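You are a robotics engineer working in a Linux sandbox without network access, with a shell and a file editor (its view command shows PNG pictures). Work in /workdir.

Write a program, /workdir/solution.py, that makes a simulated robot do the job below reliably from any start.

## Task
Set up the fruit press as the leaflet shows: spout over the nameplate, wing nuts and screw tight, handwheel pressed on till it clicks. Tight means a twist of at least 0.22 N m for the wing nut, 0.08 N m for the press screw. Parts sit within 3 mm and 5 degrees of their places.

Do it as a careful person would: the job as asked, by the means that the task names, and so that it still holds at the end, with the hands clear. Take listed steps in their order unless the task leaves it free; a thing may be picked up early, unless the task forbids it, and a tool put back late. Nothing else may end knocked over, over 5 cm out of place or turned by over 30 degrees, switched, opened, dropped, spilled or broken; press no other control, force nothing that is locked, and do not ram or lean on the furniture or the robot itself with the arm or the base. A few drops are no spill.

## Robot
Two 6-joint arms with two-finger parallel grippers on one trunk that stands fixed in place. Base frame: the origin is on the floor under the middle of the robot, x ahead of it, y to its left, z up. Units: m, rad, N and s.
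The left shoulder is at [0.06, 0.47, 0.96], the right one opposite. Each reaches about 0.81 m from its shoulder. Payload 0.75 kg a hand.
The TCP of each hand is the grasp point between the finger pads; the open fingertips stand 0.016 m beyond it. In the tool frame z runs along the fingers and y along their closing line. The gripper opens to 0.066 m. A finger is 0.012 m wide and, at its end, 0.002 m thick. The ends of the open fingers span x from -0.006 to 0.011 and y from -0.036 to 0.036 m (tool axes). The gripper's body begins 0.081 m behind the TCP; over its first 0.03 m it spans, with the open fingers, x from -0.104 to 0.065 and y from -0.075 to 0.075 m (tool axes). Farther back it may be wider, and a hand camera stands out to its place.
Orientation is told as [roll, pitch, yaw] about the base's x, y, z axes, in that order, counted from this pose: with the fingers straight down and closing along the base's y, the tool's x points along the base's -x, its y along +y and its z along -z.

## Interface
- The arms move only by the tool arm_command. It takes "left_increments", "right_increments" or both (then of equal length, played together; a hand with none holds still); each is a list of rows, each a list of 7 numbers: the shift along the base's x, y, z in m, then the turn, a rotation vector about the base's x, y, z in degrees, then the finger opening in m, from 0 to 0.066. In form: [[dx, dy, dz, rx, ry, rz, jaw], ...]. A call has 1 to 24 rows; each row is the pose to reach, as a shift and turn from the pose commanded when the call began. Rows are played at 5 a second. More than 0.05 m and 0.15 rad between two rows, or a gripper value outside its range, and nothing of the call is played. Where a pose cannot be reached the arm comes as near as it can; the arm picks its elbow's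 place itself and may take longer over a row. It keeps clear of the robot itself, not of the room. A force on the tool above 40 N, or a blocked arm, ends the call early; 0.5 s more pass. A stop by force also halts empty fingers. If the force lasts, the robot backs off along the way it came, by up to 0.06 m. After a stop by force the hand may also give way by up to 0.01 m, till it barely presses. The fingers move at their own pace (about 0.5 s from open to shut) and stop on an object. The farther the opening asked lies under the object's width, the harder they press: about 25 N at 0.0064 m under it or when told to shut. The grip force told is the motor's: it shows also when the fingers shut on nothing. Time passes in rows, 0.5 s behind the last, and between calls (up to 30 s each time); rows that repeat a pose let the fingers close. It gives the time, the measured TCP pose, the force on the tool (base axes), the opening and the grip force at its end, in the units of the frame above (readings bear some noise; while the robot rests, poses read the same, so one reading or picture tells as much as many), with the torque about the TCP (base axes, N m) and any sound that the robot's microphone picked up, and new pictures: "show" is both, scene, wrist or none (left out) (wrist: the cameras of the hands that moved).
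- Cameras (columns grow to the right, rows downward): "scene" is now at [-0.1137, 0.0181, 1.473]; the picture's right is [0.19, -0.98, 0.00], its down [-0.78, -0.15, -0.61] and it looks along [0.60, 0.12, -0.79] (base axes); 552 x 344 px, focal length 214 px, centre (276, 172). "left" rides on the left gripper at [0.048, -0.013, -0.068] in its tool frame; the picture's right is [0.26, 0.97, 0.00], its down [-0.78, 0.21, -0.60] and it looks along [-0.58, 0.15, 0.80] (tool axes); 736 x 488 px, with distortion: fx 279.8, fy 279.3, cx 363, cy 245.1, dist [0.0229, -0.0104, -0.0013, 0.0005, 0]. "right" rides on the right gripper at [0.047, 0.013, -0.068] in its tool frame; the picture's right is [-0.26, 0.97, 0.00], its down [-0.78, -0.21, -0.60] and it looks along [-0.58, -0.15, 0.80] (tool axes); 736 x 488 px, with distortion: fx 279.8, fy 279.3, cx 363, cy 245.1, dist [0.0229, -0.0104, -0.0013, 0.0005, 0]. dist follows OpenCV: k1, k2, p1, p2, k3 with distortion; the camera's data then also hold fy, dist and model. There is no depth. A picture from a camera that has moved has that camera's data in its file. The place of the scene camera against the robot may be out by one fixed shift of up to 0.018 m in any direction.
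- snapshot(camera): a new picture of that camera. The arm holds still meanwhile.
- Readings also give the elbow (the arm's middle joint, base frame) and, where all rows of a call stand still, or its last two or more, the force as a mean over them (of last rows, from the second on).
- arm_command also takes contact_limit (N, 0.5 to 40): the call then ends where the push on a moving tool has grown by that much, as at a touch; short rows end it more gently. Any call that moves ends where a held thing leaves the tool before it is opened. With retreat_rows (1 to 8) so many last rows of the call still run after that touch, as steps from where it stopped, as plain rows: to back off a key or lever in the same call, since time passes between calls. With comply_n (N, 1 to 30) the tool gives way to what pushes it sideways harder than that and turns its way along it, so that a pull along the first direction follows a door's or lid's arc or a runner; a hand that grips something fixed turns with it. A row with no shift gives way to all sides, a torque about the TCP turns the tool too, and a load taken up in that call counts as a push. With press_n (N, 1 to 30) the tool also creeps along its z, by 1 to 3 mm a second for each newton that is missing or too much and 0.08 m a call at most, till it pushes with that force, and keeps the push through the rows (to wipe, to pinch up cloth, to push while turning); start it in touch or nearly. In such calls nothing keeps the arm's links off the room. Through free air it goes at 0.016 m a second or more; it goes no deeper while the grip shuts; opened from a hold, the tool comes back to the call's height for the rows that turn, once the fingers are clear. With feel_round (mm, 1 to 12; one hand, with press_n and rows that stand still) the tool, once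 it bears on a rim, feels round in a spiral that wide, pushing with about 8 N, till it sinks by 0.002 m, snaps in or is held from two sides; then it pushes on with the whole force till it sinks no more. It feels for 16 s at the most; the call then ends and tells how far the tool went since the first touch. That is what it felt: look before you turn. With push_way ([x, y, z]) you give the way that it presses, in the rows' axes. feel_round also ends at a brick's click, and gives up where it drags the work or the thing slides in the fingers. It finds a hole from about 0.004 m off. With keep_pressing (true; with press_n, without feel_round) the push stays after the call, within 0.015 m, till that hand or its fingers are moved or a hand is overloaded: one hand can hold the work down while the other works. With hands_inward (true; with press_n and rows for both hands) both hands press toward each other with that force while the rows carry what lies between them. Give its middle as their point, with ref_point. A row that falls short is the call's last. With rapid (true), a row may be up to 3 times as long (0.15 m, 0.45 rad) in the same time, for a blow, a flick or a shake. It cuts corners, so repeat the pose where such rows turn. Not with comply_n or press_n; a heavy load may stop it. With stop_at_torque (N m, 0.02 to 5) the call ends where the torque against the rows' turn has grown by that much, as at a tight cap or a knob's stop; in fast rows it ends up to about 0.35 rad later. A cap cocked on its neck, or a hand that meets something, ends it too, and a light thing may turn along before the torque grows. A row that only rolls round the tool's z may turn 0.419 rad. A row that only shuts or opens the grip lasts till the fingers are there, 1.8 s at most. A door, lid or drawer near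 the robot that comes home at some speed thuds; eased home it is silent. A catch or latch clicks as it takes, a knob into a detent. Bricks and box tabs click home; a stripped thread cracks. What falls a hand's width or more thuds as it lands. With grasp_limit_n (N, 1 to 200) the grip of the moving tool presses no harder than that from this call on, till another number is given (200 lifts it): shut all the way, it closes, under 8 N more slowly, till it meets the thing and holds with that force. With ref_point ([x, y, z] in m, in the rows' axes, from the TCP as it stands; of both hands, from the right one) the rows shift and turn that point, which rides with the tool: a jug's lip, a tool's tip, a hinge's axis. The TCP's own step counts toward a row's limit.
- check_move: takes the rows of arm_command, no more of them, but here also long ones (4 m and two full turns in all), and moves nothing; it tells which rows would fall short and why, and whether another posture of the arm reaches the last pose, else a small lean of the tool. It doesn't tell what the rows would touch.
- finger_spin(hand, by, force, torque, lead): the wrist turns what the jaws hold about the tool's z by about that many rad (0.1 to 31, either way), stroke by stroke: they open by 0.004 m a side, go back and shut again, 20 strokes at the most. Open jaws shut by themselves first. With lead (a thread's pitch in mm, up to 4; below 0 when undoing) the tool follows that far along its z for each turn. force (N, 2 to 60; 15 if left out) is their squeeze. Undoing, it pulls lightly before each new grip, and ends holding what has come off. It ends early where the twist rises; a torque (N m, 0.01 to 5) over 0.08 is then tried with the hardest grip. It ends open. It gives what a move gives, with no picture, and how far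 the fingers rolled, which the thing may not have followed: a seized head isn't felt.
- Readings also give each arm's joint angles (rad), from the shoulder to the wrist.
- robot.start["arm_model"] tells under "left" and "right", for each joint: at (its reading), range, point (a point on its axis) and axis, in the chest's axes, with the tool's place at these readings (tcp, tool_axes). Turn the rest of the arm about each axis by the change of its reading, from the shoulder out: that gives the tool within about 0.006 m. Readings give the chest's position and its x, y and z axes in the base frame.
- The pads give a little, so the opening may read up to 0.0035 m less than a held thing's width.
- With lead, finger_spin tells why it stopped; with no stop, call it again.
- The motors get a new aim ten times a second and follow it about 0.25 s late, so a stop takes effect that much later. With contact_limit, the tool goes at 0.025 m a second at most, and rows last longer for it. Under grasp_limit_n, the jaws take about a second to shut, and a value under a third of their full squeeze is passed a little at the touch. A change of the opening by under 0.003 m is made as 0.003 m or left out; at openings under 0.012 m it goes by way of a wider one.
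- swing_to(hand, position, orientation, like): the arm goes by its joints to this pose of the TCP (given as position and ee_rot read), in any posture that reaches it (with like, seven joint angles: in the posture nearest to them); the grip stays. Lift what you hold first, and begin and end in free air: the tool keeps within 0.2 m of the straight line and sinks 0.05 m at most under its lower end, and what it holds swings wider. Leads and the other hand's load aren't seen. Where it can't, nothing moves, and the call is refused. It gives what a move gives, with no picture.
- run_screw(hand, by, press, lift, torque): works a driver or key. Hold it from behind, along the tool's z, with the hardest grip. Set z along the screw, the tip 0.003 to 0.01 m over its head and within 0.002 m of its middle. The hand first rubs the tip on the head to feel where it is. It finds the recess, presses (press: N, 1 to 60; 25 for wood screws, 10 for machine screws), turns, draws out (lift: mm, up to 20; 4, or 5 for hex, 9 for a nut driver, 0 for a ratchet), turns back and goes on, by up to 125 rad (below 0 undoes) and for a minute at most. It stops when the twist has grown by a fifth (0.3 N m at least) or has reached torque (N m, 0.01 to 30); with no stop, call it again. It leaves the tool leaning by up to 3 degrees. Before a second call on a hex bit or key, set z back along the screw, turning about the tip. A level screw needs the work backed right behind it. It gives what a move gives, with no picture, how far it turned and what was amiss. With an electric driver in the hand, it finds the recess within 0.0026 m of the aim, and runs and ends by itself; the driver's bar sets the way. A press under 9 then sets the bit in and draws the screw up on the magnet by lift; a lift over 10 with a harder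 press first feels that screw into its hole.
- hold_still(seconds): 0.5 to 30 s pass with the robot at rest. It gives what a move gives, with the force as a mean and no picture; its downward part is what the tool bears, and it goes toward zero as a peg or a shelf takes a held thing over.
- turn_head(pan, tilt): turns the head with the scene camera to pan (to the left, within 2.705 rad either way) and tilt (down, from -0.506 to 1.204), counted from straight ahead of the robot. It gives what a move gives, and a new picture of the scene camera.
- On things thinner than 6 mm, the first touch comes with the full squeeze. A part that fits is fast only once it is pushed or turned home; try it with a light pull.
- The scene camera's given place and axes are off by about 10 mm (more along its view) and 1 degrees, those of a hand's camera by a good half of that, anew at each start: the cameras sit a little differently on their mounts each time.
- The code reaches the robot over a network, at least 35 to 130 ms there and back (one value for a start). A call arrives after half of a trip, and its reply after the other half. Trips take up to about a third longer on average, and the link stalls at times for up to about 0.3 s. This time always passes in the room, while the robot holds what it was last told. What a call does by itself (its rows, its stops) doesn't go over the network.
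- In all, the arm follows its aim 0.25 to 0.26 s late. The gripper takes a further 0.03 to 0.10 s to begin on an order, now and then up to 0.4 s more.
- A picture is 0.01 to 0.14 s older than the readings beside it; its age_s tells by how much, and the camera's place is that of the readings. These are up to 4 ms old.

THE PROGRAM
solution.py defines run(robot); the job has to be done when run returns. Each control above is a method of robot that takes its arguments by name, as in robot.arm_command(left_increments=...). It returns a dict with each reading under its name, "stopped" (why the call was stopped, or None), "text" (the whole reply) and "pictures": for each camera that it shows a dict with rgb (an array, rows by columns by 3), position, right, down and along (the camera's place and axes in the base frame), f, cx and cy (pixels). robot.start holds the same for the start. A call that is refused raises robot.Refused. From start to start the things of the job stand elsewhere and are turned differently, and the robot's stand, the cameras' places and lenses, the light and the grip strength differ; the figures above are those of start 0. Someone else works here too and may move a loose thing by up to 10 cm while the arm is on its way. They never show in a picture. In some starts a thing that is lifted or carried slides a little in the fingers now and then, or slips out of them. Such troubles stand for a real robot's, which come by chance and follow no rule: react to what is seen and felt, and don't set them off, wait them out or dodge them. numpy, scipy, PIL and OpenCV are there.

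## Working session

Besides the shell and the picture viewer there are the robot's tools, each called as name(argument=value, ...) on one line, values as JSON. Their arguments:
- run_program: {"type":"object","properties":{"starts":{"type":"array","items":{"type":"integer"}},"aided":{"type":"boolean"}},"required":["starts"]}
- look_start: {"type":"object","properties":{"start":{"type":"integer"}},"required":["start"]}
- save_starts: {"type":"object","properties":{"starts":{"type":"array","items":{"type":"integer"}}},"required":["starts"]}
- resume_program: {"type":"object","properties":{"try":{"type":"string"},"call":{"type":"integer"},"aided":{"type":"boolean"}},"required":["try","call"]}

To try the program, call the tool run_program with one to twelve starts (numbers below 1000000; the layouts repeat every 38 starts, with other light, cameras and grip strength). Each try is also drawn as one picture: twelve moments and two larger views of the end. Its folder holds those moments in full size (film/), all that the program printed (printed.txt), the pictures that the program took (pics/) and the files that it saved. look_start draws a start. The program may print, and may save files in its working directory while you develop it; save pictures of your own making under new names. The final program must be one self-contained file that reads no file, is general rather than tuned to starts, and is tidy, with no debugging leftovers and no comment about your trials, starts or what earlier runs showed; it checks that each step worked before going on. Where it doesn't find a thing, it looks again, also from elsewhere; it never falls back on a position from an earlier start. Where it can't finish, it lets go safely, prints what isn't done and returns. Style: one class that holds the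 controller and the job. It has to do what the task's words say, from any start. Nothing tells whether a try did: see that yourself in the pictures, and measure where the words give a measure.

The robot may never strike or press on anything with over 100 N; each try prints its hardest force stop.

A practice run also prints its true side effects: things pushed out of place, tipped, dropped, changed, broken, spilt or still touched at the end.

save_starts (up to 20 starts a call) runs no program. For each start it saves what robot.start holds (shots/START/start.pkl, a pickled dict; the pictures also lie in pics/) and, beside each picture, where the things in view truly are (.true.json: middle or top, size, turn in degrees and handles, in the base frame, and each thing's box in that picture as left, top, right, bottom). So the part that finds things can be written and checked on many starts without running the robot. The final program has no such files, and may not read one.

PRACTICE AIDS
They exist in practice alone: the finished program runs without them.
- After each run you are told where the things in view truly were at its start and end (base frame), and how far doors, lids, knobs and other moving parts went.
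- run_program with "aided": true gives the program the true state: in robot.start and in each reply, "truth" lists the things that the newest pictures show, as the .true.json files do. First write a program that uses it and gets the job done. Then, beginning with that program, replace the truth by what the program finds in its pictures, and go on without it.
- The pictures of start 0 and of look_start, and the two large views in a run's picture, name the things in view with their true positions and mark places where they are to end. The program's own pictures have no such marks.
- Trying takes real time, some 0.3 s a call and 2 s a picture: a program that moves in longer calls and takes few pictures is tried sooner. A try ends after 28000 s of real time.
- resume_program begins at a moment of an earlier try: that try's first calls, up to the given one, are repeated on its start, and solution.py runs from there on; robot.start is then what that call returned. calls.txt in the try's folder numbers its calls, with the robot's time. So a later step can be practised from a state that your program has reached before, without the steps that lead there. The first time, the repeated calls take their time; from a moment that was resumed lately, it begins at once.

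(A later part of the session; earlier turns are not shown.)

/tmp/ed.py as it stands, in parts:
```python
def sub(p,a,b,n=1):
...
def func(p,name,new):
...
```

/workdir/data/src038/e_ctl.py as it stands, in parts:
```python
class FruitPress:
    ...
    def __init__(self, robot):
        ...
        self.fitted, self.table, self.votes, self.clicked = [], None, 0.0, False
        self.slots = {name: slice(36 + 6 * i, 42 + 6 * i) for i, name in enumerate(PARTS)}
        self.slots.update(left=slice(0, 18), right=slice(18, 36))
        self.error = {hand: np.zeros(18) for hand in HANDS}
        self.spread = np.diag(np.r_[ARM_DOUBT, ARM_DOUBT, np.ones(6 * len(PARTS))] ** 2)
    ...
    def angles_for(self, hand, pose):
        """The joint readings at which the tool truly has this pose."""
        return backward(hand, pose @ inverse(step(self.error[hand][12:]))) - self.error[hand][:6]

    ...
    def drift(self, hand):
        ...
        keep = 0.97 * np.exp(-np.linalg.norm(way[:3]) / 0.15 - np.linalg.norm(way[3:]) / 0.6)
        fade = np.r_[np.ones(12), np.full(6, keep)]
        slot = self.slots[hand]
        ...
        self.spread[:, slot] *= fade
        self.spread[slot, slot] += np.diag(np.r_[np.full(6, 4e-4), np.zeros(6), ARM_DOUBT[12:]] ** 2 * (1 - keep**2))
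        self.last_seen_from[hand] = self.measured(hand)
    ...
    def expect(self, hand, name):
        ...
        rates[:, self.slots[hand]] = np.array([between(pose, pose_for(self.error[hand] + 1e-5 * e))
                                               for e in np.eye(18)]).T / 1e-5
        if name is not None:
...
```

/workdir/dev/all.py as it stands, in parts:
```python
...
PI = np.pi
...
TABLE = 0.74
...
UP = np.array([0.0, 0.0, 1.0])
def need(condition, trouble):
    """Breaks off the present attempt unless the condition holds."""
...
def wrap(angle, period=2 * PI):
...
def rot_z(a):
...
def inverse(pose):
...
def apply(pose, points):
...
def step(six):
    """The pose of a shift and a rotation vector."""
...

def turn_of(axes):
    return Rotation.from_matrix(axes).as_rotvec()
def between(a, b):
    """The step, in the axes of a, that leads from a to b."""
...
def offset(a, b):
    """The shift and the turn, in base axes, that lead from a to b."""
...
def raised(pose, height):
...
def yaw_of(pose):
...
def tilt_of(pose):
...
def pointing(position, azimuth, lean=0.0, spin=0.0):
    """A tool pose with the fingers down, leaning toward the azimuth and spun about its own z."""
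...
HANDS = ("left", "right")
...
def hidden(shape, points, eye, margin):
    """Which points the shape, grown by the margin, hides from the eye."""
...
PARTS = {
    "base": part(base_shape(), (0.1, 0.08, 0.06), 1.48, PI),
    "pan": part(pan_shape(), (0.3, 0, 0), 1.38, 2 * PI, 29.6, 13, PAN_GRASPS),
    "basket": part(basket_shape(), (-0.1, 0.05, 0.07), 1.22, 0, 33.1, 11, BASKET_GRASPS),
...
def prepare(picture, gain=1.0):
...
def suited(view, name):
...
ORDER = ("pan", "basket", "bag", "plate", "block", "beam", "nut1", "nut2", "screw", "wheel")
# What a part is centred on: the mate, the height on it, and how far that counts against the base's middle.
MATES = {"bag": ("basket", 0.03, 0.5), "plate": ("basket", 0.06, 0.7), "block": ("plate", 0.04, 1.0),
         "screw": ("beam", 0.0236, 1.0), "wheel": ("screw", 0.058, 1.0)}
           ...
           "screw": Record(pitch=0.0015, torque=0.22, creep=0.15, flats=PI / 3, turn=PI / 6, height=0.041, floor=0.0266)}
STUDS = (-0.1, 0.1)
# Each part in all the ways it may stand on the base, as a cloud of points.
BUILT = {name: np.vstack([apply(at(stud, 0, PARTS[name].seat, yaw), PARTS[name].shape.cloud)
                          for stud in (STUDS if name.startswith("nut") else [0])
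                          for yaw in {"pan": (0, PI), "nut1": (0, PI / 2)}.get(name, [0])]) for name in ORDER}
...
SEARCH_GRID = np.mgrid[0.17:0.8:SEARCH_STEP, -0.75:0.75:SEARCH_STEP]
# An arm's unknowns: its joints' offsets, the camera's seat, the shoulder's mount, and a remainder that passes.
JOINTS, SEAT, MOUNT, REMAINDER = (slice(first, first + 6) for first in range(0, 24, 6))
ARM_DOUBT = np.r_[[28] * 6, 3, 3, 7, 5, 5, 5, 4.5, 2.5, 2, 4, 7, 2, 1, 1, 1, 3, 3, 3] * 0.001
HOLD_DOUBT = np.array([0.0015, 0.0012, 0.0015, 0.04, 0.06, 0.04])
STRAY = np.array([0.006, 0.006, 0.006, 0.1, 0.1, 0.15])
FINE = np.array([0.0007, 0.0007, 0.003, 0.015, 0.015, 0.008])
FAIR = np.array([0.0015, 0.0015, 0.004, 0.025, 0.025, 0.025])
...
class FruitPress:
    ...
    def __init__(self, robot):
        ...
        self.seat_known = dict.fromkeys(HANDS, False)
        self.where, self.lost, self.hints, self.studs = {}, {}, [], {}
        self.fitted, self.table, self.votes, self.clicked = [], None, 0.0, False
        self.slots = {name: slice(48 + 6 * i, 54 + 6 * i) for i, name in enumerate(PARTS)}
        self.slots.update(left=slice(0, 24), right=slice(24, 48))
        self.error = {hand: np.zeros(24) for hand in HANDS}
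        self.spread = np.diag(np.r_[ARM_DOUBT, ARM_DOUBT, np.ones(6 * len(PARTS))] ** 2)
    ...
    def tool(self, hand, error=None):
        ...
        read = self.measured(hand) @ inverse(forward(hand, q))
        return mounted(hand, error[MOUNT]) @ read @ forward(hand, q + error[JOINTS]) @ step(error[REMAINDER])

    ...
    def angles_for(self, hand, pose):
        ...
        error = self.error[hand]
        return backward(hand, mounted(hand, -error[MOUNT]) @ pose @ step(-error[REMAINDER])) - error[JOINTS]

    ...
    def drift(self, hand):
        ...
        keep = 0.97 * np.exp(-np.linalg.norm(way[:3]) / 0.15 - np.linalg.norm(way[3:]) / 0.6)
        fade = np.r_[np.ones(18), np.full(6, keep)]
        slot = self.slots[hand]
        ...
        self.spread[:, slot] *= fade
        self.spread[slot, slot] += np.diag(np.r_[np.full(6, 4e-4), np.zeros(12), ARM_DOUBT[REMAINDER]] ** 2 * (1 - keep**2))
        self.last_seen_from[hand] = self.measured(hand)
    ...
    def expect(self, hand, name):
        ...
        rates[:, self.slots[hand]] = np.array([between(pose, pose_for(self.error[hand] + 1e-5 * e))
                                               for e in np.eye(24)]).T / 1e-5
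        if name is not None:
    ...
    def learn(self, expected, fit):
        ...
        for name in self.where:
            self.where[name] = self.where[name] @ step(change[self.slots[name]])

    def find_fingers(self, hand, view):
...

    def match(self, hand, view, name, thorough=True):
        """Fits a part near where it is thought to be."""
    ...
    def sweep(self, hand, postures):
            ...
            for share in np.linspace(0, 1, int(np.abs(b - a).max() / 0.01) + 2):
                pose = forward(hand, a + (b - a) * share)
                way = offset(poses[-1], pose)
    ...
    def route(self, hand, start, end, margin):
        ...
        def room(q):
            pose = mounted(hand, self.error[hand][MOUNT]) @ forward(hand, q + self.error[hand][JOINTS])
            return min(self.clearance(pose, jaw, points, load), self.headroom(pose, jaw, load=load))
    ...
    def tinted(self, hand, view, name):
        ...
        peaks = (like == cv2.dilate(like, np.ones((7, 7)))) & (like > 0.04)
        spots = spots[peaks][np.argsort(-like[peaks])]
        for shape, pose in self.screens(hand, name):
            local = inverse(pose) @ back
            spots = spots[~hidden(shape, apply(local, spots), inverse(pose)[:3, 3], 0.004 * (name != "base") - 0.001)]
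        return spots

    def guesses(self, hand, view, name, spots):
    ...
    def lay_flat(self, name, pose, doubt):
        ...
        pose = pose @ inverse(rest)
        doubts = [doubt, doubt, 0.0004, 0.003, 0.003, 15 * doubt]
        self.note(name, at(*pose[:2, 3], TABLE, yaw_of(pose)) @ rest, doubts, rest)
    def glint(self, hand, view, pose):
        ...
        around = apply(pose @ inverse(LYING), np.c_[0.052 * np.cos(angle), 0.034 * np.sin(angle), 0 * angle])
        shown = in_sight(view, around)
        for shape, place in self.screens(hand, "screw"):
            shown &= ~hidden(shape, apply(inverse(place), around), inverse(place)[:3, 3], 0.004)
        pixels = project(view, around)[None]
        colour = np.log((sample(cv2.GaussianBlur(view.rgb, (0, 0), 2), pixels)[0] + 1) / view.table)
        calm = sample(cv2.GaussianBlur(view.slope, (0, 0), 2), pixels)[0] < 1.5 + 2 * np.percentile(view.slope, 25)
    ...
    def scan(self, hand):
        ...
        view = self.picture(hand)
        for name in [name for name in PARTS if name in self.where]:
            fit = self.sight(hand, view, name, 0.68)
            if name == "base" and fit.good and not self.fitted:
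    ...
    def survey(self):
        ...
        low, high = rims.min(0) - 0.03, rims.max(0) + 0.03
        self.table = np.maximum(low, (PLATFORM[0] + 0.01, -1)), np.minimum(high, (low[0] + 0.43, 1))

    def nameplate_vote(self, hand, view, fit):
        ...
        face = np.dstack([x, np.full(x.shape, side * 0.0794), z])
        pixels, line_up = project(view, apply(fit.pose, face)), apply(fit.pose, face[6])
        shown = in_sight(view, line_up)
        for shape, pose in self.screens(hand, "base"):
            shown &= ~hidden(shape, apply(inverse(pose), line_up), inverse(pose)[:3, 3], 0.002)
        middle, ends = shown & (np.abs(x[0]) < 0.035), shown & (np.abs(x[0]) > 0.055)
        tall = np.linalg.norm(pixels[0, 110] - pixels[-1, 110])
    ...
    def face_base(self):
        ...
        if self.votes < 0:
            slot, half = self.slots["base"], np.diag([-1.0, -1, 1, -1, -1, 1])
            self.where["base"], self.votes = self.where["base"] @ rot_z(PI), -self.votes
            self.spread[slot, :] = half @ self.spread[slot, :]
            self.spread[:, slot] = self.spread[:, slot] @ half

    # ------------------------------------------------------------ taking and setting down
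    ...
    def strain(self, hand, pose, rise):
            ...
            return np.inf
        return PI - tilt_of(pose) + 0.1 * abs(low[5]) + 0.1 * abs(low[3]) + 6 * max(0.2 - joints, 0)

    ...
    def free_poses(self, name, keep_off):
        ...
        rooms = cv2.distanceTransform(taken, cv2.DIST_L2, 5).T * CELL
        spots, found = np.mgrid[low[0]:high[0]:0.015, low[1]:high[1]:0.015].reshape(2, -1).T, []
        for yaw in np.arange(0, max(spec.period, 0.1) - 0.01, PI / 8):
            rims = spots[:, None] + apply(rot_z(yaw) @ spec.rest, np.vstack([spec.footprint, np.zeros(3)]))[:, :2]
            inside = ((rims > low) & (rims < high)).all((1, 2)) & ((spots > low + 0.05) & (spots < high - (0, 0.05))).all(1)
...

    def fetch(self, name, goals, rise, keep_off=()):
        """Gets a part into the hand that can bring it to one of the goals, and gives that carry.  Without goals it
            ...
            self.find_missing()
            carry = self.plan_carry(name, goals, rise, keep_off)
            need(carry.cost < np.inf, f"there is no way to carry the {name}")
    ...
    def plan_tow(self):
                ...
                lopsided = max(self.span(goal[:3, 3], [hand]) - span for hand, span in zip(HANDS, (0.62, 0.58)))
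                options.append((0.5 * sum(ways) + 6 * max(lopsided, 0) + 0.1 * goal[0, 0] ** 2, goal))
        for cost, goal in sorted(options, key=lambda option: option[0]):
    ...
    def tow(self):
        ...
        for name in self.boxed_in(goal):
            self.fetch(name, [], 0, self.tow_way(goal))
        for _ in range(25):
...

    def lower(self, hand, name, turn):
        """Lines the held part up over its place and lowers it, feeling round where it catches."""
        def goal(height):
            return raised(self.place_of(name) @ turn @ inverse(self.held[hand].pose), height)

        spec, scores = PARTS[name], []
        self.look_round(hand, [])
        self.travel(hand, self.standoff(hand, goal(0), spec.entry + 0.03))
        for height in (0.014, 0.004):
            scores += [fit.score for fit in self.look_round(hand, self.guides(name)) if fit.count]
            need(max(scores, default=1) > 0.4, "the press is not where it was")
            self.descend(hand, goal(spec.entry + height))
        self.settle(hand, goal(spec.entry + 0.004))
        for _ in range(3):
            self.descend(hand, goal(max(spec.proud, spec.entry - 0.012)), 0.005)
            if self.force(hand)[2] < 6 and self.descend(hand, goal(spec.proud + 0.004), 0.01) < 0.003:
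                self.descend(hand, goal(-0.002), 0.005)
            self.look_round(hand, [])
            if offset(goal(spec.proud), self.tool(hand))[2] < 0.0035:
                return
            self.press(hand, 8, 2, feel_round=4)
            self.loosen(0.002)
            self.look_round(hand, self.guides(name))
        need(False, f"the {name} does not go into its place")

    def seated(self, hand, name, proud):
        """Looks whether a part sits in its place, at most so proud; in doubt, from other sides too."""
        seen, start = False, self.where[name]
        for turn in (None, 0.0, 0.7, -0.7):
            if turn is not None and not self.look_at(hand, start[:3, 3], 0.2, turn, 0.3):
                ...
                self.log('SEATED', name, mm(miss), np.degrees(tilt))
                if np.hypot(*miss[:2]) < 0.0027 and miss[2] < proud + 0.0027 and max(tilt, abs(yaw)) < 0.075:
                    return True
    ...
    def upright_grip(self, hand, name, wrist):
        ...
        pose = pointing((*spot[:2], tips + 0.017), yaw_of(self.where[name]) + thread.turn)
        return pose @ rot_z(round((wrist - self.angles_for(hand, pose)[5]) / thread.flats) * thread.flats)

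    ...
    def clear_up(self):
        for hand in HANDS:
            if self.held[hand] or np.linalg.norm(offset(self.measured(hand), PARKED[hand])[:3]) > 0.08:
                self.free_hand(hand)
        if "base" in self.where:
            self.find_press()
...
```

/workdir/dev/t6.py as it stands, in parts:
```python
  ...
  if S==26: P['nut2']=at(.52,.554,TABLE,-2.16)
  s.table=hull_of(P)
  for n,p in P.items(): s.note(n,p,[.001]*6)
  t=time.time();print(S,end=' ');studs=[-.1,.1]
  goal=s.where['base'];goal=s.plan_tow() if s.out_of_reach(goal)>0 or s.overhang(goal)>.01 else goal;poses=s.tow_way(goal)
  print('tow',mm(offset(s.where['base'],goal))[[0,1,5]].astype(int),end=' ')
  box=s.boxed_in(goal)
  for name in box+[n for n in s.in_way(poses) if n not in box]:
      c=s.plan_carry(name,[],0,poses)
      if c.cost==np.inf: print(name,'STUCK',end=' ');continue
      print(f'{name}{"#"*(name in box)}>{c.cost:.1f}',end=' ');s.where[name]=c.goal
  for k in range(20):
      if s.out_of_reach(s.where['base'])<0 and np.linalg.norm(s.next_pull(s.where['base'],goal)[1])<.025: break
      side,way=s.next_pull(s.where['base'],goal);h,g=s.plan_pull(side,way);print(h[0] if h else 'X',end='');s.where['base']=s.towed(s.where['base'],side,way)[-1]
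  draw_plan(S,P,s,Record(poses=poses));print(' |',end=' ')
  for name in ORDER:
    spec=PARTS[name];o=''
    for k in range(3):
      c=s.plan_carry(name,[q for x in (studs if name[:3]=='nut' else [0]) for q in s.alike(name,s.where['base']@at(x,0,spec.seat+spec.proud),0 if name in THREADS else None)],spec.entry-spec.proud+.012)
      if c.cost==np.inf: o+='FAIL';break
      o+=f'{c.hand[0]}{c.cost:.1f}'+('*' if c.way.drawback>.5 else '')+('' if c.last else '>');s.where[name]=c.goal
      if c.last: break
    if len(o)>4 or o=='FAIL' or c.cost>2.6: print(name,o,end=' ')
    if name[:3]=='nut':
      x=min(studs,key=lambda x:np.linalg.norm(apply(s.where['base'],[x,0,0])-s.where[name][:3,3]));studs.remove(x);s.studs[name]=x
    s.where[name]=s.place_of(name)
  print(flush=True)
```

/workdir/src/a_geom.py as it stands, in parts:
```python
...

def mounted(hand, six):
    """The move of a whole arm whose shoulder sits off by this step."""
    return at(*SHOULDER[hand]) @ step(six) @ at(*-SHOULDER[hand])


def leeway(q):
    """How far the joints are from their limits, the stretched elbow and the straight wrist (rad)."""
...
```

```bash
cd /workdir; cp -r src data/src039; cd dev; python3 - <<'EOF'
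from ed import *
# consistent filter
sub('a_geom','def turn_of(axes):','''def carried(pose):
    """How a small step in a frame reads in a frame that has this pose in the first."""
    back, (x, y, z) = pose[:3, :3].T, pose[:3, 3]
    return np.block([[back, back @ [[0, z, -y], [-z, 0, x], [y, -x, 0]]], [np.zeros((3, 3)), back]])


def turn_of(axes):''')
sub('e_ctl','''            self.where[name] = self.where[name] @ step(change[self.slots[name]])
''','''            self.restate(name, step(change[self.slots[name]]))

    def restate(self, name, change):
        """Moves a part's frame, and its doubt with it."""
        slot, rates = self.slots[name], carried(change)
        self.where[name] = self.where[name] @ change
        self.spread[slot, :] = rates @ self.spread[slot, :]
        self.spread[:, slot] = self.spread[:, slot] @ rates.T
''')
sub('e_find','''            slot, half = self.slots["base"], np.diag([-1.0, -1, 1, -1, -1, 1])
            self.where["base"], self.votes = self.where["base"] @ rot_z(PI), -self.votes
            self.spread[slot, :] = half @ self.spread[slot, :]
            self.spread[:, slot] = self.spread[:, slot] @ half
''','''            self.restate("base", rot_z(PI))
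            self.votes = -self.votes
''')
sub('e_find','doubts = [doubt, doubt, 0.0004, 0.003, 0.003, 15 * doubt]','doubts = [doubt, doubt, 0.0004, 0.003, 0.003, min(15 * doubt, 0.25 if PARTS[name].period else 0.075)]')
func('e_find','search','''
    def best_find(self, hand, view, name, poses, aslant=False):
        """The best fit of a part near these poses on the table, or propped up aslant near them."""
        spec, best, before = PARTS[name], Record(quality=0.0), (dict(self.where), self.spread.copy())
        for pose in poses:
            if aslant:
                self.note(name, raised(pose, 0.008), 2 * STRAY)
            else:
                self.lay_flat(name, pose, 0.005)
            fit = self.match(hand, view, name, aslant)
            fit.aslant, fit.quality = aslant, (fit.score + fit.likeness) * min(1, fit.share / (0.45 if name == "base" else 0.8))
            fit.quality *= self.glint(hand, view, fit.pose) if name == "screw" else 0.93 if aslant else 1.0
            best = max(best, fit, key=lambda option: option.quality)
        self.where, self.spread = before
        return best

    def mistaken(self, hand, view, name, spot):
        """Whether a known part shows where this one seems to be; one that does not show there counts as lost."""
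        for other, pose in list(self.where.items()):
            if other != name and np.linalg.norm(pose[:3, 3] - spot) < 0.018:
                if PARTS[other].rough <= PARTS[name].rough and self.match(hand, view, other).score > 0.6:
                    return True
                if other != "base":
                    self.lose(other, spot)
        return False

    def search(self, hand, view, name, centre=UP, radius=np.inf):
        """Looks for a part that lies anywhere on the table, or within a radius.  A doubtful find is kept as a hint,
        and counts once a close look from elsewhere bears it out."""
        spec, camera = PARTS[name], self.tool(hand) @ self.seat(hand)
        spots = [spot for spot in self.tinted(hand, view, name) if np.hypot(*(spot - centre)[:2]) < radius]
        poses = self.guesses(hand, view, name, spots[:2 if spec.radius > 0.06 else 6])
        best = self.best_find(hand, view, name, poses[:5])
        if name in self.lost and 0.4 < best.quality / spec.sure < 0.9:
            near = [pose for pose in poses if np.hypot(*(pose[:3, 3] - self.lost[name])[:2]) < 0.15]
            best = max(best, self.best_find(hand, view, name, near[:3], True), key=lambda option: option.quality)
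        self.log('search', hand, name, round(best.quality, 2), (camera @ best.pose)[:3, 3].round(3) if best.quality else '', best.quality and best.aslant)
        if best.quality < 0.6 * spec.sure:
            return False
        find = Record(name=name, quality=best.quality, spot=(camera @ best.pose)[:3, 3], eye=camera[:3, 3])
        borne_out = np.linalg.norm(best.pose[:3, 3]) < 0.35 and any(
            hint.name == name and hint.quality > 0.85 * spec.sure and np.linalg.norm(hint.spot - find.spot) < 0.008
            and np.linalg.norm(hint.eye - find.eye) > 0.04 for hint in self.hints)
        if best.quality < spec.sure * (0.85 if borne_out else 1.0):
            self.hints.append(find)
            return False
        if self.mistaken(hand, view, name, find.spot):
            return False
        if best.aslant:
            self.note(name, camera @ best.pose, 2 * STRAY)
        else:
            self.lay_flat(name, camera @ best.pose, 0.1)
        expected = self.expect(hand, name)
        self.learn(expected, fit_edges(suited(view, name), spec.shape, best.pose, expected.pose, np.linalg.inv(expected.spread),
                                       self.screens(hand, name), [2 * spec.rough]))
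        self.lost.pop(name, None)
        return True
''')
sub('e_find','''        self.table = np.maximum(low, (PLATFORM[0] + 0.01, -1)), np.minimum(high, (low[0] + 0.43, 1))
''','''        front = self.front_edge(low[0] + 0.03) if low[0] > PLATFORM[0] + 0.01 else 0.0
        self.table = np.array([max(front, PLATFORM[0] + 0.01), low[1]]), np.minimum(high, (low[0] + 0.43, 1))

    def front_edge(self, inside):
        """Where the table ends toward the robot, going by its colour from a line that is still on it."""
        hand = HANDS[1]
        self.stand_by(hand)
        self.travel(hand, pointing((0.26, -0.15, 1.05), 0.26))
        view = self.picture(hand)
        x, y = np.mgrid[inside + 0.06:inside - 0.12:-0.003, -0.4:0.1:0.005]
        seen = apply(inverse(self.tool(hand) @ self.seat(hand)), np.dstack([x, y, np.full(x.shape, TABLE)]))
        shown = self.unhidden(hand, view, None, seen, 0.005)
        colours = np.log(sample(cv2.GaussianBlur(view.rgb, (0, 0), 1.2), project(view, seen)) + 1)
        colours -= np.median(colours[shown & (x > inside)], 0)
        plain = shown & (np.abs(colours.mean(2)) < 0.5) & (np.ptp(colours, axis=2) < 0.12)
        ended = (x[:, 0] < inside) & (plain.sum(1) <= 0.5 * shown.sum(1))
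        return x[ended.argmax(), 0] + 0.003 if ended.any() else inside - 0.03
''')
sub('e_ctl','''    def match(self, hand''','''    def unhidden(self, hand, view, but, points, margin):
        """Which points, given in the camera's frame, show in its picture."""
        shown = in_sight(view, points)
        for shape, pose in self.screens(hand, but):
            shown[shown] = ~hidden(shape, apply(inverse(pose), points[shown]), inverse(pose)[:3, 3], margin)
        return shown

    def match(self, hand''')
sub('e_find','''        spots = spots[peaks][np.argsort(-like[peaks])]
        for shape, pose in self.screens(hand, name):
            local = inverse(pose) @ back
            spots = spots[~hidden(shape, apply(local, spots), inverse(pose)[:3, 3], 0.004 * (name != "base") - 0.001)]
        return spots
''','''        spots = spots[peaks][np.argsort(-like[peaks])]
        return spots[self.unhidden(hand, view, name, apply(back, spots), 0.004 * (name != "base") - 0.001)]
''')
sub('e_find','''        shown = in_sight(view, around)
        for shape, place in self.screens(hand, "screw"):
            shown &= ~hidden(shape, apply(inverse(place), around), inverse(place)[:3, 3], 0.004)
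        pixels = project(view, around)[None]
''','''        shown, pixels = self.unhidden(hand, view, "screw", around, 0.004), project(view, around)[None]
''')
sub('e_find','''        pixels, line_up = project(view, apply(fit.pose, face)), apply(fit.pose, face[6])
        shown = in_sight(view, line_up)
        for shape, pose in self.screens(hand, "base"):
            shown &= ~hidden(shape, apply(inverse(pose), line_up), inverse(pose)[:3, 3], 0.002)
''','''        pixels, shown = project(view, apply(fit.pose, face)), self.unhidden(hand, view, "base", apply(fit.pose, face[6]), 0.002)
''')
sub('e_find','''        for name in [name for name in PARTS if name in self.where]:
            fit''','''        for name in [name for name in PARTS if name in self.where]:
            fit''')
EOF
cat > t33.py <<'EOF'
from core import *
os.chdir('/tmp')
class T(Quiet):
    verbose=False
    def picture(s,h): return s.v
for r in sorted(glob.glob('/workdir/runs/039_start*'))[int(sys.argv[1])::2]:
    S=int(r.split('start')[1]);d,L=readlog(r.split('/')[-1]);n=int(open(d+'/state_partsf.n').read());s=T(Record(start=withpics(d,L,0),n=0));P=truth_poses(S);cal=set();t=time.time();sur=[]
    s.log=lambda *a: sur.append(a[5]) if a[0]=='sight' and a[3]>.7 else 0
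    for i in range(1,n+1):
        if 'left_position' in L[i][2]: s.reading=L[i][2]
        if L[i][0]!='snapshot' or L[i+1][0]=='snapshot': continue
        h=L[i][1]['camera'];p=withpics(d,L,i)['pictures'][h];s.drift(h);s.v=v=prepare(p);v.keen=prepare(p,2)
        if h not in cal and s.find_fingers(h,v): cal.add(h)
        s.scan(h)
    err={n:min((offset(P[m],s.where[n])[:2] for m in P if m.rstrip('12')==n.rstrip('12')),key=np.linalg.norm) for n in s.where}
    print(S,round(time.time()-t),'s holder',(err['holder']*1e3).round(),'worst',max((round(np.linalg.norm(e)*1e3),n) for n,e in err.items()),s.missing(),'sur',max(sur),*[f"{h[0]} q{np.degrees(s.error[h][JOINTS]).round(1)} m{(s.error[h][MOUNT][:3]*1e3).round(0)}" for h in HANDS],flush=True)
EOF
python3 -c "
from core import *
c=step([.01,-.02,.03,.1,.2,-.3]);d=np.array([1,2,-1,3,-2,1])*1e-6
print(between(c,step(d)@c)*1e6,carried(c)@d*1e6)"; sh two.sh t33.py
```

```text
[ 0.5732  2.0452 -1.0855  3.1634 -0.9243  1.7716] [ 0.5732  2.0452 -1.0855  3.1634 -0.9243  1.7716]
190 16 s holder [-3. -8.] worst (12, 'screw') [] sur 3.3 l q[-1.5  0.1 -0.7  2.  -1.3  1.8] m[-0. -1. -1.] r q[ 0.9  0.   0.1 -4.4  1.5 -1.4] m[0. 1. 1.]
193 16 s holder [-5. -0.] worst (6, 'nut2') [] sur 2.4 l q[-1.2 -0.3  0.2  3.   0.4  1.4] m[-1. -1. -0.] r q[ 0.6 -0.1 -0.1 -1.9  1.8 -1.4] m[1. 1. 1.]
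195 19 s holder [-4. -5.] worst (8, 'basket') [] sur 2.3 l q[ 0.4 -0.5 -0.  -2.9 -1.1 -1.1] m[ 0.  1. -1.] r q[-0.1 -0.1  0.1 -0.8  0.8 -3.3] m[-1. -1.  0.]
200 16 s holder [ 1. -1.] worst (3, 'screw') [] sur 2.2 l q[ 0.6 -0.1 -0.2 -2.   0.6  1.7] m[1. 0. 0.] r q[ 1.1 -0.  -0.5 -2.9 -0.1 -0.6] m[-1. -0.  1.]
202 20 s holder [-2. -5.] worst (6, 'screw') [] sur 2.5 l q[ 1.3  0.3  0.1 -5.  -0.3  0.4] m[1. 1. 1.] r q[ 0.8  0.4 -0.2 -3.   0.6 -1. ] m[-1. -1.  1.]
205 20 s holder [-1.  0.] worst (4, 'plate') [] sur 1.8 l q[ 0.3 -0.6  0.3 -1.1  0.2 -1.7] m[ 0.  1. -1.] r q[-0.   0.1 -0.8  0.6  1.  -2.4] m[-0. -1.  1.]
192 16 s holder [5. 5.] worst (8, 'nut2') [] sur 1.8 l q[-0.1 -0.2  0.8  2.  -0.5  1. ] m[-0. -1.  0.] r q[ 0.6  0.2 -0.4  0.2 -1.4 -1. ] m[ 0.  1. -0.]
194 16 s holder [-8. -4.] worst (11, 'screw') [] sur 2.4 l q[ 0.1 -0.3  0.2 -1.7  0.  -0.7] m[-1.  2. -0.] r q[-1.3 -0.3 -0.2  2.3  3.7  1.9] m[ 1. -2.  0.]
198 14 s holder [-1. -1.] worst (7, 'plate') [] sur 2.7 l q[ 0.8 -0.4  0.5 -1.4  1.6 -2.2] m[ 1. -1.  0.] r q[ 1.   0.  -1.  -3.   1.4  2.5] m[-1.  1.  0.]
201 20 s holder [7. 0.] worst (8, 'base') [] sur 2.5 l q[ 0.9 -0.3  0.1 -3.  -1.9  0.4] m[ 0.  2. -1.] r q[-0.6  0.1 -0.3  2.4 -2.   0.2] m[-0. -2.  0.]
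204 20 s holder [-4.  4.] worst (9, 'plate') [] sur 2.5 l q[-1.  -0.   0.3  3.5  1.5 -0.6] m[-1. -0.  0.] r q[ 0.1 -0.2 -0.   1.1  0.6 -4.1] m[1. 0. 0.]
206 18 s holder [1. 6.] worst (13, 'plate') [] sur 1.8 l q[ 0.6 -0.5  0.5  0.4  2.5  1.3] m[1. 1. 1.] r q[ 0.5  0.  -0.1  1.4 -1.5 -0.7] m[-1. -1.  0.]
```

```bash
cd /workdir/dev; cat > t34.py <<'EOF'
from core import *
import core
os.chdir('/tmp')
class T(Quiet):
    verbose=False
    def picture(s,h): return s.v
    def learn(s,e,f):
        d=between(e.pose,f.pose);I=f.information-np.linalg.inv(e.spread);Sm=np.linalg.inv(f.information)
        s.nll+=.5*d@np.linalg.solve(e.spread-Sm+1e-14*np.eye(6),d)+.5*(np.linalg.slogdet(e.spread)[1]-np.linalg.slogdet(Sm)[1]);s.cnt+=1
        super().learn(e,f)
if sys.argv[1]=='1': ARM_DOUBT[MOUNT]=1e-6
tot=[]
for r in sorted(glob.glob('/workdir/runs/039_start*')):
    S=int(r.split('start')[1]);d,L=readlog(r.split('/')[-1]);n=int(open(d+'/state_partsf.n').read());s=T(Record(start=withpics(d,L,0),n=0));P=truth_poses(S);cal=set();s.nll=s.cnt=0
    for i in range(1,n+1):
        if 'left_position' in L[i][2]: s.reading=L[i][2]
        if L[i][0]!='snapshot' or L[i+1][0]=='snapshot': continue
        h=L[i][1]['camera'];p=withpics(d,L,i)['pictures'][h];s.drift(h);s.v=v=prepare(p);v.keen=prepare(p,2)
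        if h not in cal and s.find_fingers(h,v): cal.add(h)
        s.scan(h)
    err=[min((np.linalg.norm(offset(P[m],s.where[n])[:2]) for m in P if m.rstrip('12')==n.rstrip('12'))) for n in s.where]
    tot.append((S,s.cnt,round(s.nll/s.cnt,2),round(np.mean(err)*1e3,1)))
print(np.array(tot).T)
EOF
sh two.sh t34.py
```

```text
[[190.   192.   193.   194.   195.   198.   200.   201.   202.   204.   205.   206.  ]
 [ 68.    70.    64.    78.    55.    61.    73.    75.    90.    69.    78.    77.  ]
 [  6.17   6.27   6.91   6.02   7.8    7.53   5.97   6.2    6.99   6.61   5.39   5.83]
 [  8.8    5.7    4.8    7.6    5.7    3.5    2.     6.9    5.3    6.9    2.     8.3 ]]
[[190.   192.   193.   194.   195.   198.   200.   201.   202.   204.   205.   206.  ]
 [ 69.    70.    64.    78.    56.    61.    73.    75.    91.    68.    78.    77.  ]
 [  6.07   6.3    6.92   6.3   12.83   7.5    6.15   6.19   6.02   6.58   5.39   5.83]
 [  8.9    5.4    5.3    8.2    5.2    3.9    2.     7.1    4.2    6.3    1.9    9.1 ]]
```

```bash
cd /workdir/dev; grep -n "MOUNT\|mounted\|\b24\b\|\b48\b\|ones(18)\|zeros(12)" ../src/[de]*.py ../src/a_geom.py | cut -c1-170; python3 - <<'EOF'
from ed import *
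sub('a_geom','''def mounted(hand, six):
    """The move of a whole arm whose shoulder sits off by this step."""
    return at(*SHOULDER[hand]) @ step(six) @ at(*-SHOULDER[hand])


''','')
sub('d_const','''# An arm's unknowns: its joints' offsets, the camera's seat, the shoulder's mount, and a remainder that passes.
JOINTS, SEAT, MOUNT, REMAINDER = (slice(first, first + 6) for first in range(0, 24, 6))
ARM_DOUBT = np.r_[[28] * 6, 3, 3, 7, 5, 5, 5, 4.5, 2.5, 2, 4, 7, 2, 1, 1, 1, 3, 3, 3] * 0.001''','''# An arm's unknowns: its joints' offsets, the camera's seat, and a remainder that passes.
JOINTS, SEAT, REMAINDER = slice(0, 6), slice(6, 12), slice(12, 18)
ARM_DOUBT = np.r_[[28] * 6, 3, 3, 7, 5, 5, 5, 1, 1, 1, 3, 3, 3] * 0.001''')
sub('e_ctl','slice(48 + 6 * i, 54 + 6 * i)','slice(36 + 6 * i, 42 + 6 * i)')
sub('e_ctl','left=slice(0, 24), right=slice(24, 48)','left=slice(0, 18), right=slice(18, 36)')
sub('e_ctl','np.zeros(24)','np.zeros(18)')
sub('e_ctl','return mounted(hand, error[MOUNT]) @ read @','return read @')
sub('e_ctl','backward(hand, mounted(hand, -error[MOUNT]) @ pose @','backward(hand, pose @')
sub('e_ctl','np.ones(18), np.full(6, keep)','np.ones(12), np.full(6, keep)')
sub('e_ctl','np.full(6, 4e-4), np.zeros(12),','np.full(6, 4e-4), np.zeros(6),')
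sub('e_ctl','np.eye(24)','np.eye(18)')
sub('e_ctl','pose = mounted(hand, self.error[hand][MOUNT]) @ forward','pose = forward')
EOF
sed -i "s/ m{(s.error\[h\]\[MOUNT\]\[:3\]\*1e3).round(0)}//" t33.py; sed -i 's/^if sys.argv.*$//' t34.py; sed -i "s#'/workdir/runs/039_start\*'#'/workdir/runs/039_start195'#; s/s.cnt+=1/s.cnt+=1;print(i,round(s.nll),end='; ') if s.nll-s.last>25 else 0;s.last=s.nll/; s/s.nll=s.cnt=0/s.nll=s.cnt=s.last=0;s.verbose=True/" t34.py; python3 t34.py 0 | grep "bag\|;" | cut -c1-120
```

```text
../src/d_const.py:24:JOINTS, SEAT, MOUNT, REMAINDER = (slice(first, first + 6) for first in range(0, 24, 6))
../src/e_ctl.py:14:        self.slots = {name: slice(48 + 6 * i, 54 + 6 * i) for i, name in enumerate(PARTS)}
../src/e_ctl.py:15:        self.slots.update(left=slice(0, 24), right=slice(24, 48))
../src/e_ctl.py:16:        self.error = {hand: np.zeros(24) for hand in HANDS}
../src/e_ctl.py:47:        return mounted(hand, error[MOUNT]) @ read @ forward(hand, q + error[JOINTS]) @ step(error[REMAINDER])
../src/e_ctl.py:56:        return backward(hand, mounted(hand, -error[MOUNT]) @ pose @ step(-error[REMAINDER])) - error[JOINTS]
../src/e_ctl.py:69:        fade = np.r_[np.ones(18), np.full(6, keep)]
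../src/e_ctl.py:74:        self.spread[slot, slot] += np.diag(np.r_[np.full(6, 4e-4), np.zeros(12), ARM_DOUBT[REMAINDER]] ** 2 * (1 - keep**2))
../src/e_ctl.py:98:                                               for e in np.eye(24)]).T / 1e-5
../src/e_ctl.py:208:        for first in range(0, len(poses), 24):
../src/e_ctl.py:209:            steps = [offset(self.aim[hand], pose) for pose in poses[first:first + 24]]
../src/e_ctl.py:325:            pose = mounted(hand, self.error[hand][MOUNT]) @ forward(hand, q + self.error[hand][JOINTS])
../src/e_find.py:169:                    self.look_for(name, hint.spot, 0.24 + PARTS[name].radius)
../src/e_find.py:235:                         (middle, 0.27, -0.9 * np.sign(across), 0.5), (face, 0.24, across, 0.6), (middle, 0.26, 0, 0.3, 1.5)):
../src/a_geom.py:152:def mounted(hand, six):
4 51; 0 search left pan 1.25 [0.507 0.238 0.741] False
0 search left bag 0.95 [0.697 0.006 0.74 ] False
0 search left bag 1.07 [ 0.832 -0.046  0.742] False
0 search left bag 0.75 [0.519 0.232 0.74 ] False
0 search left bag 1.49 [0.433 0.451 0.74 ] False
0 search left bag 1.62 [0.435 0.453 0.74 ] False
0 search left bag 1.28 [0.437 0.452 0.74 ] False
0 search right bag 0.71 [0.699 0.016 0.74 ] False
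0 search right bag 0.92 [ 0.833 -0.218  0.74 ] False
21 406; 0 sight right block 0.96 25 0.7 True [ 0.2  0.3 -0.1]
0 search right bag 1.45 [ 0.241 -0.342  0.74 ] False
23 669; 0 sight right base 0.85 13 0.6 True [-0.4  0.4 -0.1]
0 search right bag 1.64 [ 0.241 -0.342  0.74 ] False
```

```bash
cd /workdir/dev; python3 - <<'EOF'
from ed import *
sub('f_skill','np.vstack([spec.footprint, np.zeros(3)]))[:, :2]','np.vstack([spec.footprint, inner]))[:, :2]')
sub('f_skill','''        spots, found = np.mgrid''','''        inner = (spec.footprint + spec.footprint.mean(0)) / 2
        spots, found = np.mgrid''')
func('f_skill','plan_carry','''
    def stopovers(self, name, legs, keep_off):
        """Poses in which a part may wait between two carries, given what their hands and grasps cost; the likeliest first."""
        free = self.free_poses(name, keep_off)
        worry = 25 * np.maximum(0.05 - free[:, 3], 0) + 15 * np.maximum(PLATFORM[0] + 0.09 - free[:, 0], 0)
        spans = {hand: np.linalg.norm(free[:, :2] - SHOULDER[hand][:2], axis=1) for hand in HANDS}
        for costs in legs:
            worry += np.min([cost + 10 * np.maximum(np.abs(spans[hand] - 0.43) - 0.11, 0) for (hand, _), cost in costs.items()], 0)
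        for _ in range(min(40, len(free))):
            x, y, yaw, _ = free[worry.argmin()]
            worry += 0.7 * (np.hypot(free[:, 0] - x, free[:, 1] - y) < 0.06) * (1 + 9 * (free[:, 2] == yaw))
            yield at(x, y, TABLE, yaw) @ PARTS[name].rest
        if name in NUTS and "beam" in self.fitted:
            for x, yaw in itertools.product((-0.055, 0.055), np.arange(8) * PI / 8):
                yield self.where["beam"] @ at(x, 0, 0.0158, yaw)

    def plan_carry(self, name, goals, keep_off=()):
        """The next carry that takes a part toward one of the goals: straight there, or by way of a stopover.
        Without goals it goes to a spot that is clear of the base at the poses to keep off."""
        def cheapest(found):
            return {key: found[key].cost for hand in HANDS
                    for key in sorted((key for key in found if key[0] == hand), key=lambda key: found[key].cost)[:5]}

        spec, points = PARTS[name], self.obstacles(name)
        every = list(itertools.product(HANDS, range(len(spec.grasps))))
        firm = [key for key in every if spec.grasps[key[1]].drawback < 1]
        sources = self.holds(name, self.alike(name, self.where[name]), 0.03, points, every, True)
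        targets = self.holds(name, goals, spec.entry - spec.proud + 0.012, points, firm) if goals else {}
        best = self.carry_between(name, sources, targets)
        best.last = True
        if best.cost < 2.5 or not sources or (goals and not targets):
            return best
        first = cheapest(sources)
        second = cheapest(targets) or {key: 0.0 for key in firm if spec.grasps[key[1]].lean < 0.01}
        around = np.vstack([points] + [self.press_before(name, pose) for pose in keep_off[-1:]])
        for pose in self.stopovers(name, (first, second), keep_off):
            alike = self.alike(name, pose)
            carry = self.carry_between(name, sources, self.holds(name, alike, 0.03, points, first))
            if carry.cost + 1 < best.cost:
                onward = self.holds(name, alike, 0.03, around, second, True)
                carry.cost += 1 + (pose[2, 3] > TABLE + 0.025) + self.carry_between(name, onward, targets or onward).cost
                carry.last = False
                best = min(best, carry, key=lambda option: option.cost)
        return best
''')
sub('f_skill','def fetch(self, name, goals, rise, keep_off=()):','def fetch(self, name, goals, keep_off=()):')
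sub('f_skill','self.plan_carry(name, goals, rise, keep_off)','self.plan_carry(name, goals, keep_off)')
sub('f_tow','self.fetch(name, [], 0, ','self.fetch(name, [], ',2)
sub('f_skill','''        return PI - tilt_of(pose) + 0.1''','''        mishaps = sum((np.abs(offset(pose, other)) < (0.03, 0.03, 0.08, 0.3, 0.3, 0.3)).all() for other in self.mishaps[hand])
        return 1.5 * mishaps + PI - tilt_of(pose) + 0.1''')
sub('e_ctl','''        self.where, self.lost''','''        self.mishaps = {hand: [] for hand in HANDS}
        self.where, self.lost''')
sub('g_job','''            if self.held[hand] or np.linalg.norm(offset(self.measured(hand), PARKED[hand])[:3]) > 0.08:
''','''            if self.held[hand] or np.linalg.norm(offset(self.measured(hand), PARKED[hand])[:3]) > 0.08:
                self.mishaps[hand].append(self.tool(hand))
''')
sub('d_const','STUDS = (-0.1, 0.1)','NUTS, STUDS = ("nut1", "nut2"), (-0.1, 0.1)')
sub('d_const','name.startswith("nut")','name in NUTS')
func('g_job','bring','''
    def goals(self, name, stud):
        """The poses in which a part may be put on the press; on a thread it may begin at any turn."""
        spec = PARTS[name]
        return self.alike(name, self.where["base"] @ at(stud, 0, spec.seat + spec.proud), 0 if name in THREADS else None)

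    def share_studs(self):
        """Gives each nut its stud, such that both are easy to carry."""
        def cost(studs):
            return sum(min(self.plan_carry(name, self.goals(name, stud)).cost, 50) for name, stud in zip(NUTS, studs))

        self.find_missing()
        self.studs = dict(zip(NUTS, min((STUDS, STUDS[::-1]), key=cost)))

    def bring(self, name):
        """Fetches a part; gives the hand that holds it and the turn that it is to have in its place."""
        if name in NUTS and not self.studs:
            self.share_studs()
        carry = self.fetch(name, self.goals(name, self.studs.get(name, 0.0)))
        yaw, period = yaw_of(inverse(self.where["base"]) @ carry.goal), PARTS[name].period
        return carry.hand, rot_z(yaw - (wrap(yaw, period) if period and name not in THREADS else 0))
''')
func('g_job','lower','''
    def lower(self, hand, name, turn):
        """Lines the held part up over its place and lowers it, feeling round where it catches."""
        def goal(height):
            return raised(self.place_of(name, height > spec.proud + 0.003) @ turn @ inverse(self.held[hand].pose), height)

        spec, scores = PARTS[name], []
        self.look_round(hand, [])
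        self.travel(hand, self.standoff(hand, goal(0), spec.entry + 0.03))
        for height in (0.014, 0.004):
            scores += [fit.score for fit in self.look_round(hand, self.guides(name)) if fit.count]
            need(max(scores, default=1) > 0.4, "the press is not where it was")
            self.descend(hand, goal(spec.entry + height))
        self.settle(hand, goal(spec.entry + 0.004))
        for _ in range(3):
            self.descend(hand, goal(max(spec.proud, spec.entry - 0.012)), 0.005)
            if self.force(hand)[2] < 6 and self.descend(hand, goal(spec.proud + 0.004), 0.01) < 0.003:
                self.descend(hand, goal(-0.002), 0.005)
            self.look_round(hand, [])
            height = offset(self.place_of(name), self.tool(hand) @ self.held[hand].pose)[2]
            if height < spec.proud + 0.003:
                if name in FREE and np.hypot(*offset(self.tool(hand), goal(0))[:2]) > 0.0007:
                    self.settle(hand, goal(max(height, 0) + 0.0007), CLOSE, 5)
                return
            self.press(hand, 8, 2, feel_round=4)
            self.loosen(0.002)
            self.look_round(hand, self.guides(name))
        need(False, f"the {name} does not go into its place")
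''')
func('g_job','place_of','''
    def place_of(self, name, entering=False):
        """Where a part belongs on the press; on its way in, it keeps to the middle of its mate."""
        place = self.where["base"] @ at(self.studs.get(name, 0.0), 0, PARTS[name].seat)
        if name in MATES:
            mate, height, share = MATES[name]
            place[:2, 3] += max(share, 0.8 * entering) * (apply(self.where[mate], [0, 0, height]) - place[:3, 3])[:2]
        return place
''')
sub('d_const','''MATES = {"bag": ("basket", 0.03, 0.5), "plate": ("basket", 0.06, 0.7), "block": ("plate", 0.04, 1.0),''','''MATES = {"bag": ("basket", 0.03, 0.3), "plate": ("basket", 0.06, 0.3), "block": ("plate", 0.04, 0.5),''')
sub('d_const','# What a part is centred','# The parts that have play in their places.\nFREE = ORDER[:5]\n# What a part is centred')
sub('d_const','FINE = np','CLOSE = np.array([0.0005, 0.0005, 0.001, 0.015, 0.015, 0.01])\nFINE = np')
sub('g_job','''                if np.hypot(*miss[:2]) < 0.0027 and miss[2]''','''                aside = max(np.hypot(*miss[:2]), np.hypot(*between(self.where["base"], self.where[name])[:2]) * (name in FREE))
                if aside < 0.0025 and miss[2]''')
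sub('g_job','''        return pose @ rot_z(round((wrist - self''','''        wrist = max(wrist, LOWEST[5] + thread.flats / 2 - 0.1)
        return pose @ rot_z(round((wrist - self''')
sub('f_tow','''0.1 * goal[0, 0] ** 2, goal))''','''0.1 * goal[0, 0] ** 2 + max(self.jut(goal), 0), goal))''')
func('f_tow','overhang','''
    def jut(self, base):
        """By how much the base's corners jut out over the table's front edge."""
        return self.table[0][0] - base[0, 3] + np.abs(base[0, :2]) @ (0.129, 0.079)

    def overhang(self, base):
        """By how much the base stands too far to the front: for the robot's platform, or to rest firmly on the table."""
        front = self.table[0][0]
        return max(self.jut(base) + PLATFORM[0] + 0.015 - front, front - base[0, 3] + max(0.06, 0.085 * abs(base[0, 0])))
''')
s=open('t6.py').read()
s=s.replace("s.table=hull_of(P)","s.table=hull_of(P);s.table[0][0]=max(P['holder'][0,3]-.19,.2)").replace("s.plan_carry(name,[],0,poses)","s.plan_carry(name,[],poses)")
s=s.replace("c=s.plan_carry(name,[q for x in (studs if name[:3]=='nut' else [0]) for q in s.alike(name,s.where['base']@at(x,0,spec.seat+spec.proud),0 if name in THREADS else None)],spec.entry-spec.proud+.012)","c=s.plan_carry(name,s.goals(name,s.studs.get(name,0.)))")
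s=s.replace("    spec=PARTS[name];o=''","    spec=PARTS[name];o=''\n    if name=='nut1': s.find_missing=lambda:0;s.share_studs()")
s=s[:s.index("    if name[:3]=='nut':")]+"    s.where[name]=s.place_of(name);s.fitted.append(name)\n  print(flush=True)\n"
s=s.replace("('' if c.last else '>')","('' if c.last else '^' if c.goal[2,3]>.8 else '>')").replace("mm(offset(s.where['base'],goal))[[0,1,5]].astype(int),","mm(offset(s.where['base'],goal))[[0,1,5]].astype(int),'jut',round(s.jut(goal)*1e3),")
open('t6.py','w').write(s)
EOF
time sh two.sh t6.py
```

```text
0 tow [-150   26  -30] jut 69 beam#>1.1 rllr | basket r3.1 bag FAIL 
2 tow [-164    1  -20] jut -61 beam#>1.1 rlll | 
4 tow [-190  -70  -90] jut -18 beam#>1.1 llllllr | 
6 tow [-172  -56   20] jut -1 beam#>1.1 llrrr | pan l3.1>l1.3 screw r6.3*>r1.7 
8 tow [-76  16  20] jut -99 screw#>4.8 beam>2.0 lr | nut2 r3.4*>r0.1 
10 tow [-230 -131   20] jut 22 beam#>1.1 screw#>1.6 llllll | wheel r2.7 
12 tow [-137  -56    0] jut -48 beam#>1.2 lrlr | nut1 l5.2*>l0.0 
14 tow [-109   -9   30] jut 12 beam#>1.0 rrr | screw r3.8>r1.6 
16 tow [-111   -3    0] jut -18 beam#>1.2 lll | nut1 r5.5*>r0.0 nut2 l6.9*>l0.0 
18 tow [-41 -18   0] jut -89 beam#>1.1 rr | nut2 l1.9>r0.0 
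20 tow [-210   27   20] jut 8 beam#>1.1 lllll | nut2 r4.4*>r0.0 
22 tow [-113  -42  -20] jut -14 nut2#>1.3 lll | beam l3.3* 
24 tow [-209   13  -80] jut 9 beam#>1.1 rrrrlr | 
26 tow [ -93 -119  -20] jut -45 screw#>1.1 wheel#>1.0 beam>1.2 lll | 
28 tow [-73 -84  60] jut -35 nut1#>3.6 nut2#>1.0 screw#>1.7 beam>2.3 llrll | 
30 tow [-168  -71    0] jut -46 beam#>1.1 lrrr | screw r6.7*>r1.5 
32 tow [-101  -32   50] jut -87 beam>1.1 llrr | 
34 tow [-125  -40  -10] jut -13 screw#>1.1 beam>1.2 lll | 
36 tow [-152  -23   20] jut -59 block#>1.0 screw#>1.1 lllr | beam r3.0* 
1 tow [-147    8    0] jut -26 beam#>1.2 lrrr | 
3 tow [-87  -3   0] jut -91 beam#>1.1 rr | 
5 tow [-120  -56    0] jut -81 nut1#>1.1 nut2#>1.2 beam>1.1 lrrr | 
7 tow [-73  41 -40] jut -69 beam>3.2 rlr | 
9 tow [-65 -17  60] jut -57 beam>3.5 llrrr | 
11 tow [-64  40  60] jut -57 beam>3.2 rrrr | nut2 r4.0*>r0.0 screw r3.3 
13 tow [-114  -22    0] jut -91 nut1#>1.2 screw#>1.4 rrrr | 
15 tow [-195   54    0] jut 0 beam#>1.1 nut1#>2.0 block>1.2 rrrrr | 
17 tow [ -90 -121  -10] jut -66 beam#>1.1 basket>1.1 lll | screw l9.2*>l1.5 
19 tow [-132  -59   10] jut -97 nut2#>1.0 beam>1.1 lrr | screw r4.9*>r1.4 
21 tow [-141  -45    0] jut -70 beam#>1.0 llll | 
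23 tow [-191  160  -50] jut 75 block#>1.1 beam>1.8 rrrrlrl | pan FAIL bag FAIL nut1 l6.8*>l0.0 
25 tow [-40  25   0] jut -95 beam>2.9 rr | nut2 r4.4*>r0.1 
27 tow [-113   45    0] jut -57 block#>1.0 rr | 
29 tow [-183   29    0] jut 7 beam#>4.1 nut1>1.3 lrrr | nut2 r5.7*>r0.0 
31 tow [-149    9    0] jut -50 beam#>1.1 rrrr | pan l1.2>l0.1 screw r3.2 
33 tow [-116  -23   10] jut -48 beam#>1.1 lrr | 
35 tow [-153    5    0] jut -9 beam#>1.1 rllr | 
37 tow [-124   13  -80] jut -70 beam#>1.0 rlrlrl | 
real	5m15.223s
user	10m10.570s
sys	0m0.874s
```

```bash
cd /workdir/dev; python3 - <<'EOF'
s=open('t6.py').read()
s=s.replace("if c.cost==np.inf: o+='FAIL';break","""if c.cost==np.inf:
        o+='FAIL';pts=s.obstacles(name);ev=list(itertools.product(HANDS,range(len(spec.grasps))))
        a=s.holds(name,s.alike(name,s.where[name]),.03,pts,ev,True);b=s.holds(name,s.goals(name,s.studs.get(name,0.)),spec.entry-spec.proud+.012,pts,ev)
        f=lambda d:[(h[0],i,round(np.degrees(spec.grasps[i].lean)),round(float(d[h,i].cost),1)) for h,i in sorted(d,key=lambda k:d[k].cost)[:8]]
        print('\\n',name,s.where[name][:2,3],round(np.degrees(yaw_of(s.where[name]))),'base',s.where['base'][:2,3],round(np.degrees(yaw_of(s.where['base']))),'\\n src',f(a),'\\n tgt',f(b));break""")
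open('t6.py','w').write(s)
EOF
sh two.sh t6.py "[0,23]"; python3 -c "
from core import *
mosaic([cv2.imread('/tmp/plan0.png'),cv2.imread('/tmp/plan23.png')],cols=2)"
```

```text
0 tow [-150   26  -30] jut 69 beam#>1.1 rllr | basket r3.1 
 bag [ 0.675 -0.282] 57 base [0.4267 0.1177] -128 
 src [('r', 12, 24, 0.4), ('r', 13, 30, 0.5), ('r', 4, 24, 0.7), ('r', 14, 36, 0.8), ('r', 11, 18, 0.8), ('r', 3, 30, 0.8), ('r', 2, 36, 0.9), ('r', 15, 42, 0.9)] 
 tgt [('l', 8, 0, 0.0), ('l', 7, 6, 0.1), ('l', 9, 6, 0.1), ('l', 6, 12, 0.2), ('l', 10, 12, 0.2), ('l', 11, 18, 0.3), ('l', 12, 24, 0.5), ('l', 5, 18, 0.6)]
bag FAIL 
23 tow [-191  160  -50] jut 75 block#>1.1 beam>1.8 rrrrlrl | 
 pan [0.6676 0.2453] -18 base [0.4292 0.1009] -139 
 src [('l', 336, 24, 0.5), ('l', 206, 24, 0.5), ('l', 186, 24, 0.6), ('l', 316, 24, 0.6), ('l', 302, 24, 0.7), ('l', 212, 24, 0.7), ('l', 322, 24, 0.7), ('l', 226, 24, 0.7)] 
 tgt [('l', 4, 0, 0.2), ('l', 334, 0, 0.2), ('l', 134, 0, 0.6), ('l', 3, 12, 0.6), ('l', 333, 12, 0.6), ('l', 326, 24, 0.6), ('l', 16, 24, 0.6), ('l', 22, 24, 0.7)]
pan FAIL 
 bag [ 0.691 -0.479] 38 base [0.4292 0.1009] -139 
 src [('r', 11, 18, 0.4), ('r', 12, 24, 0.4), ('r', 13, 30, 0.6), ('r', 4, 24, 0.7), ('r', 14, 36, 0.8), ('r', 5, 18, 0.8), ('r', 3, 30, 0.8), ('r', 2, 36, 0.9)] 
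 tgt [('l', 8, 0, 0.0), ('l', 7, 6, 0.1), ('l', 9, 6, 0.1), ('l', 10, 12, 0.2), ('l', 11, 18, 0.3), ('l', 12, 24, 0.4), ('l', 6, 12, 0.5), ('l', 5, 18, 0.6)]
bag FAIL nut1 l6.8*>l0.0 
```

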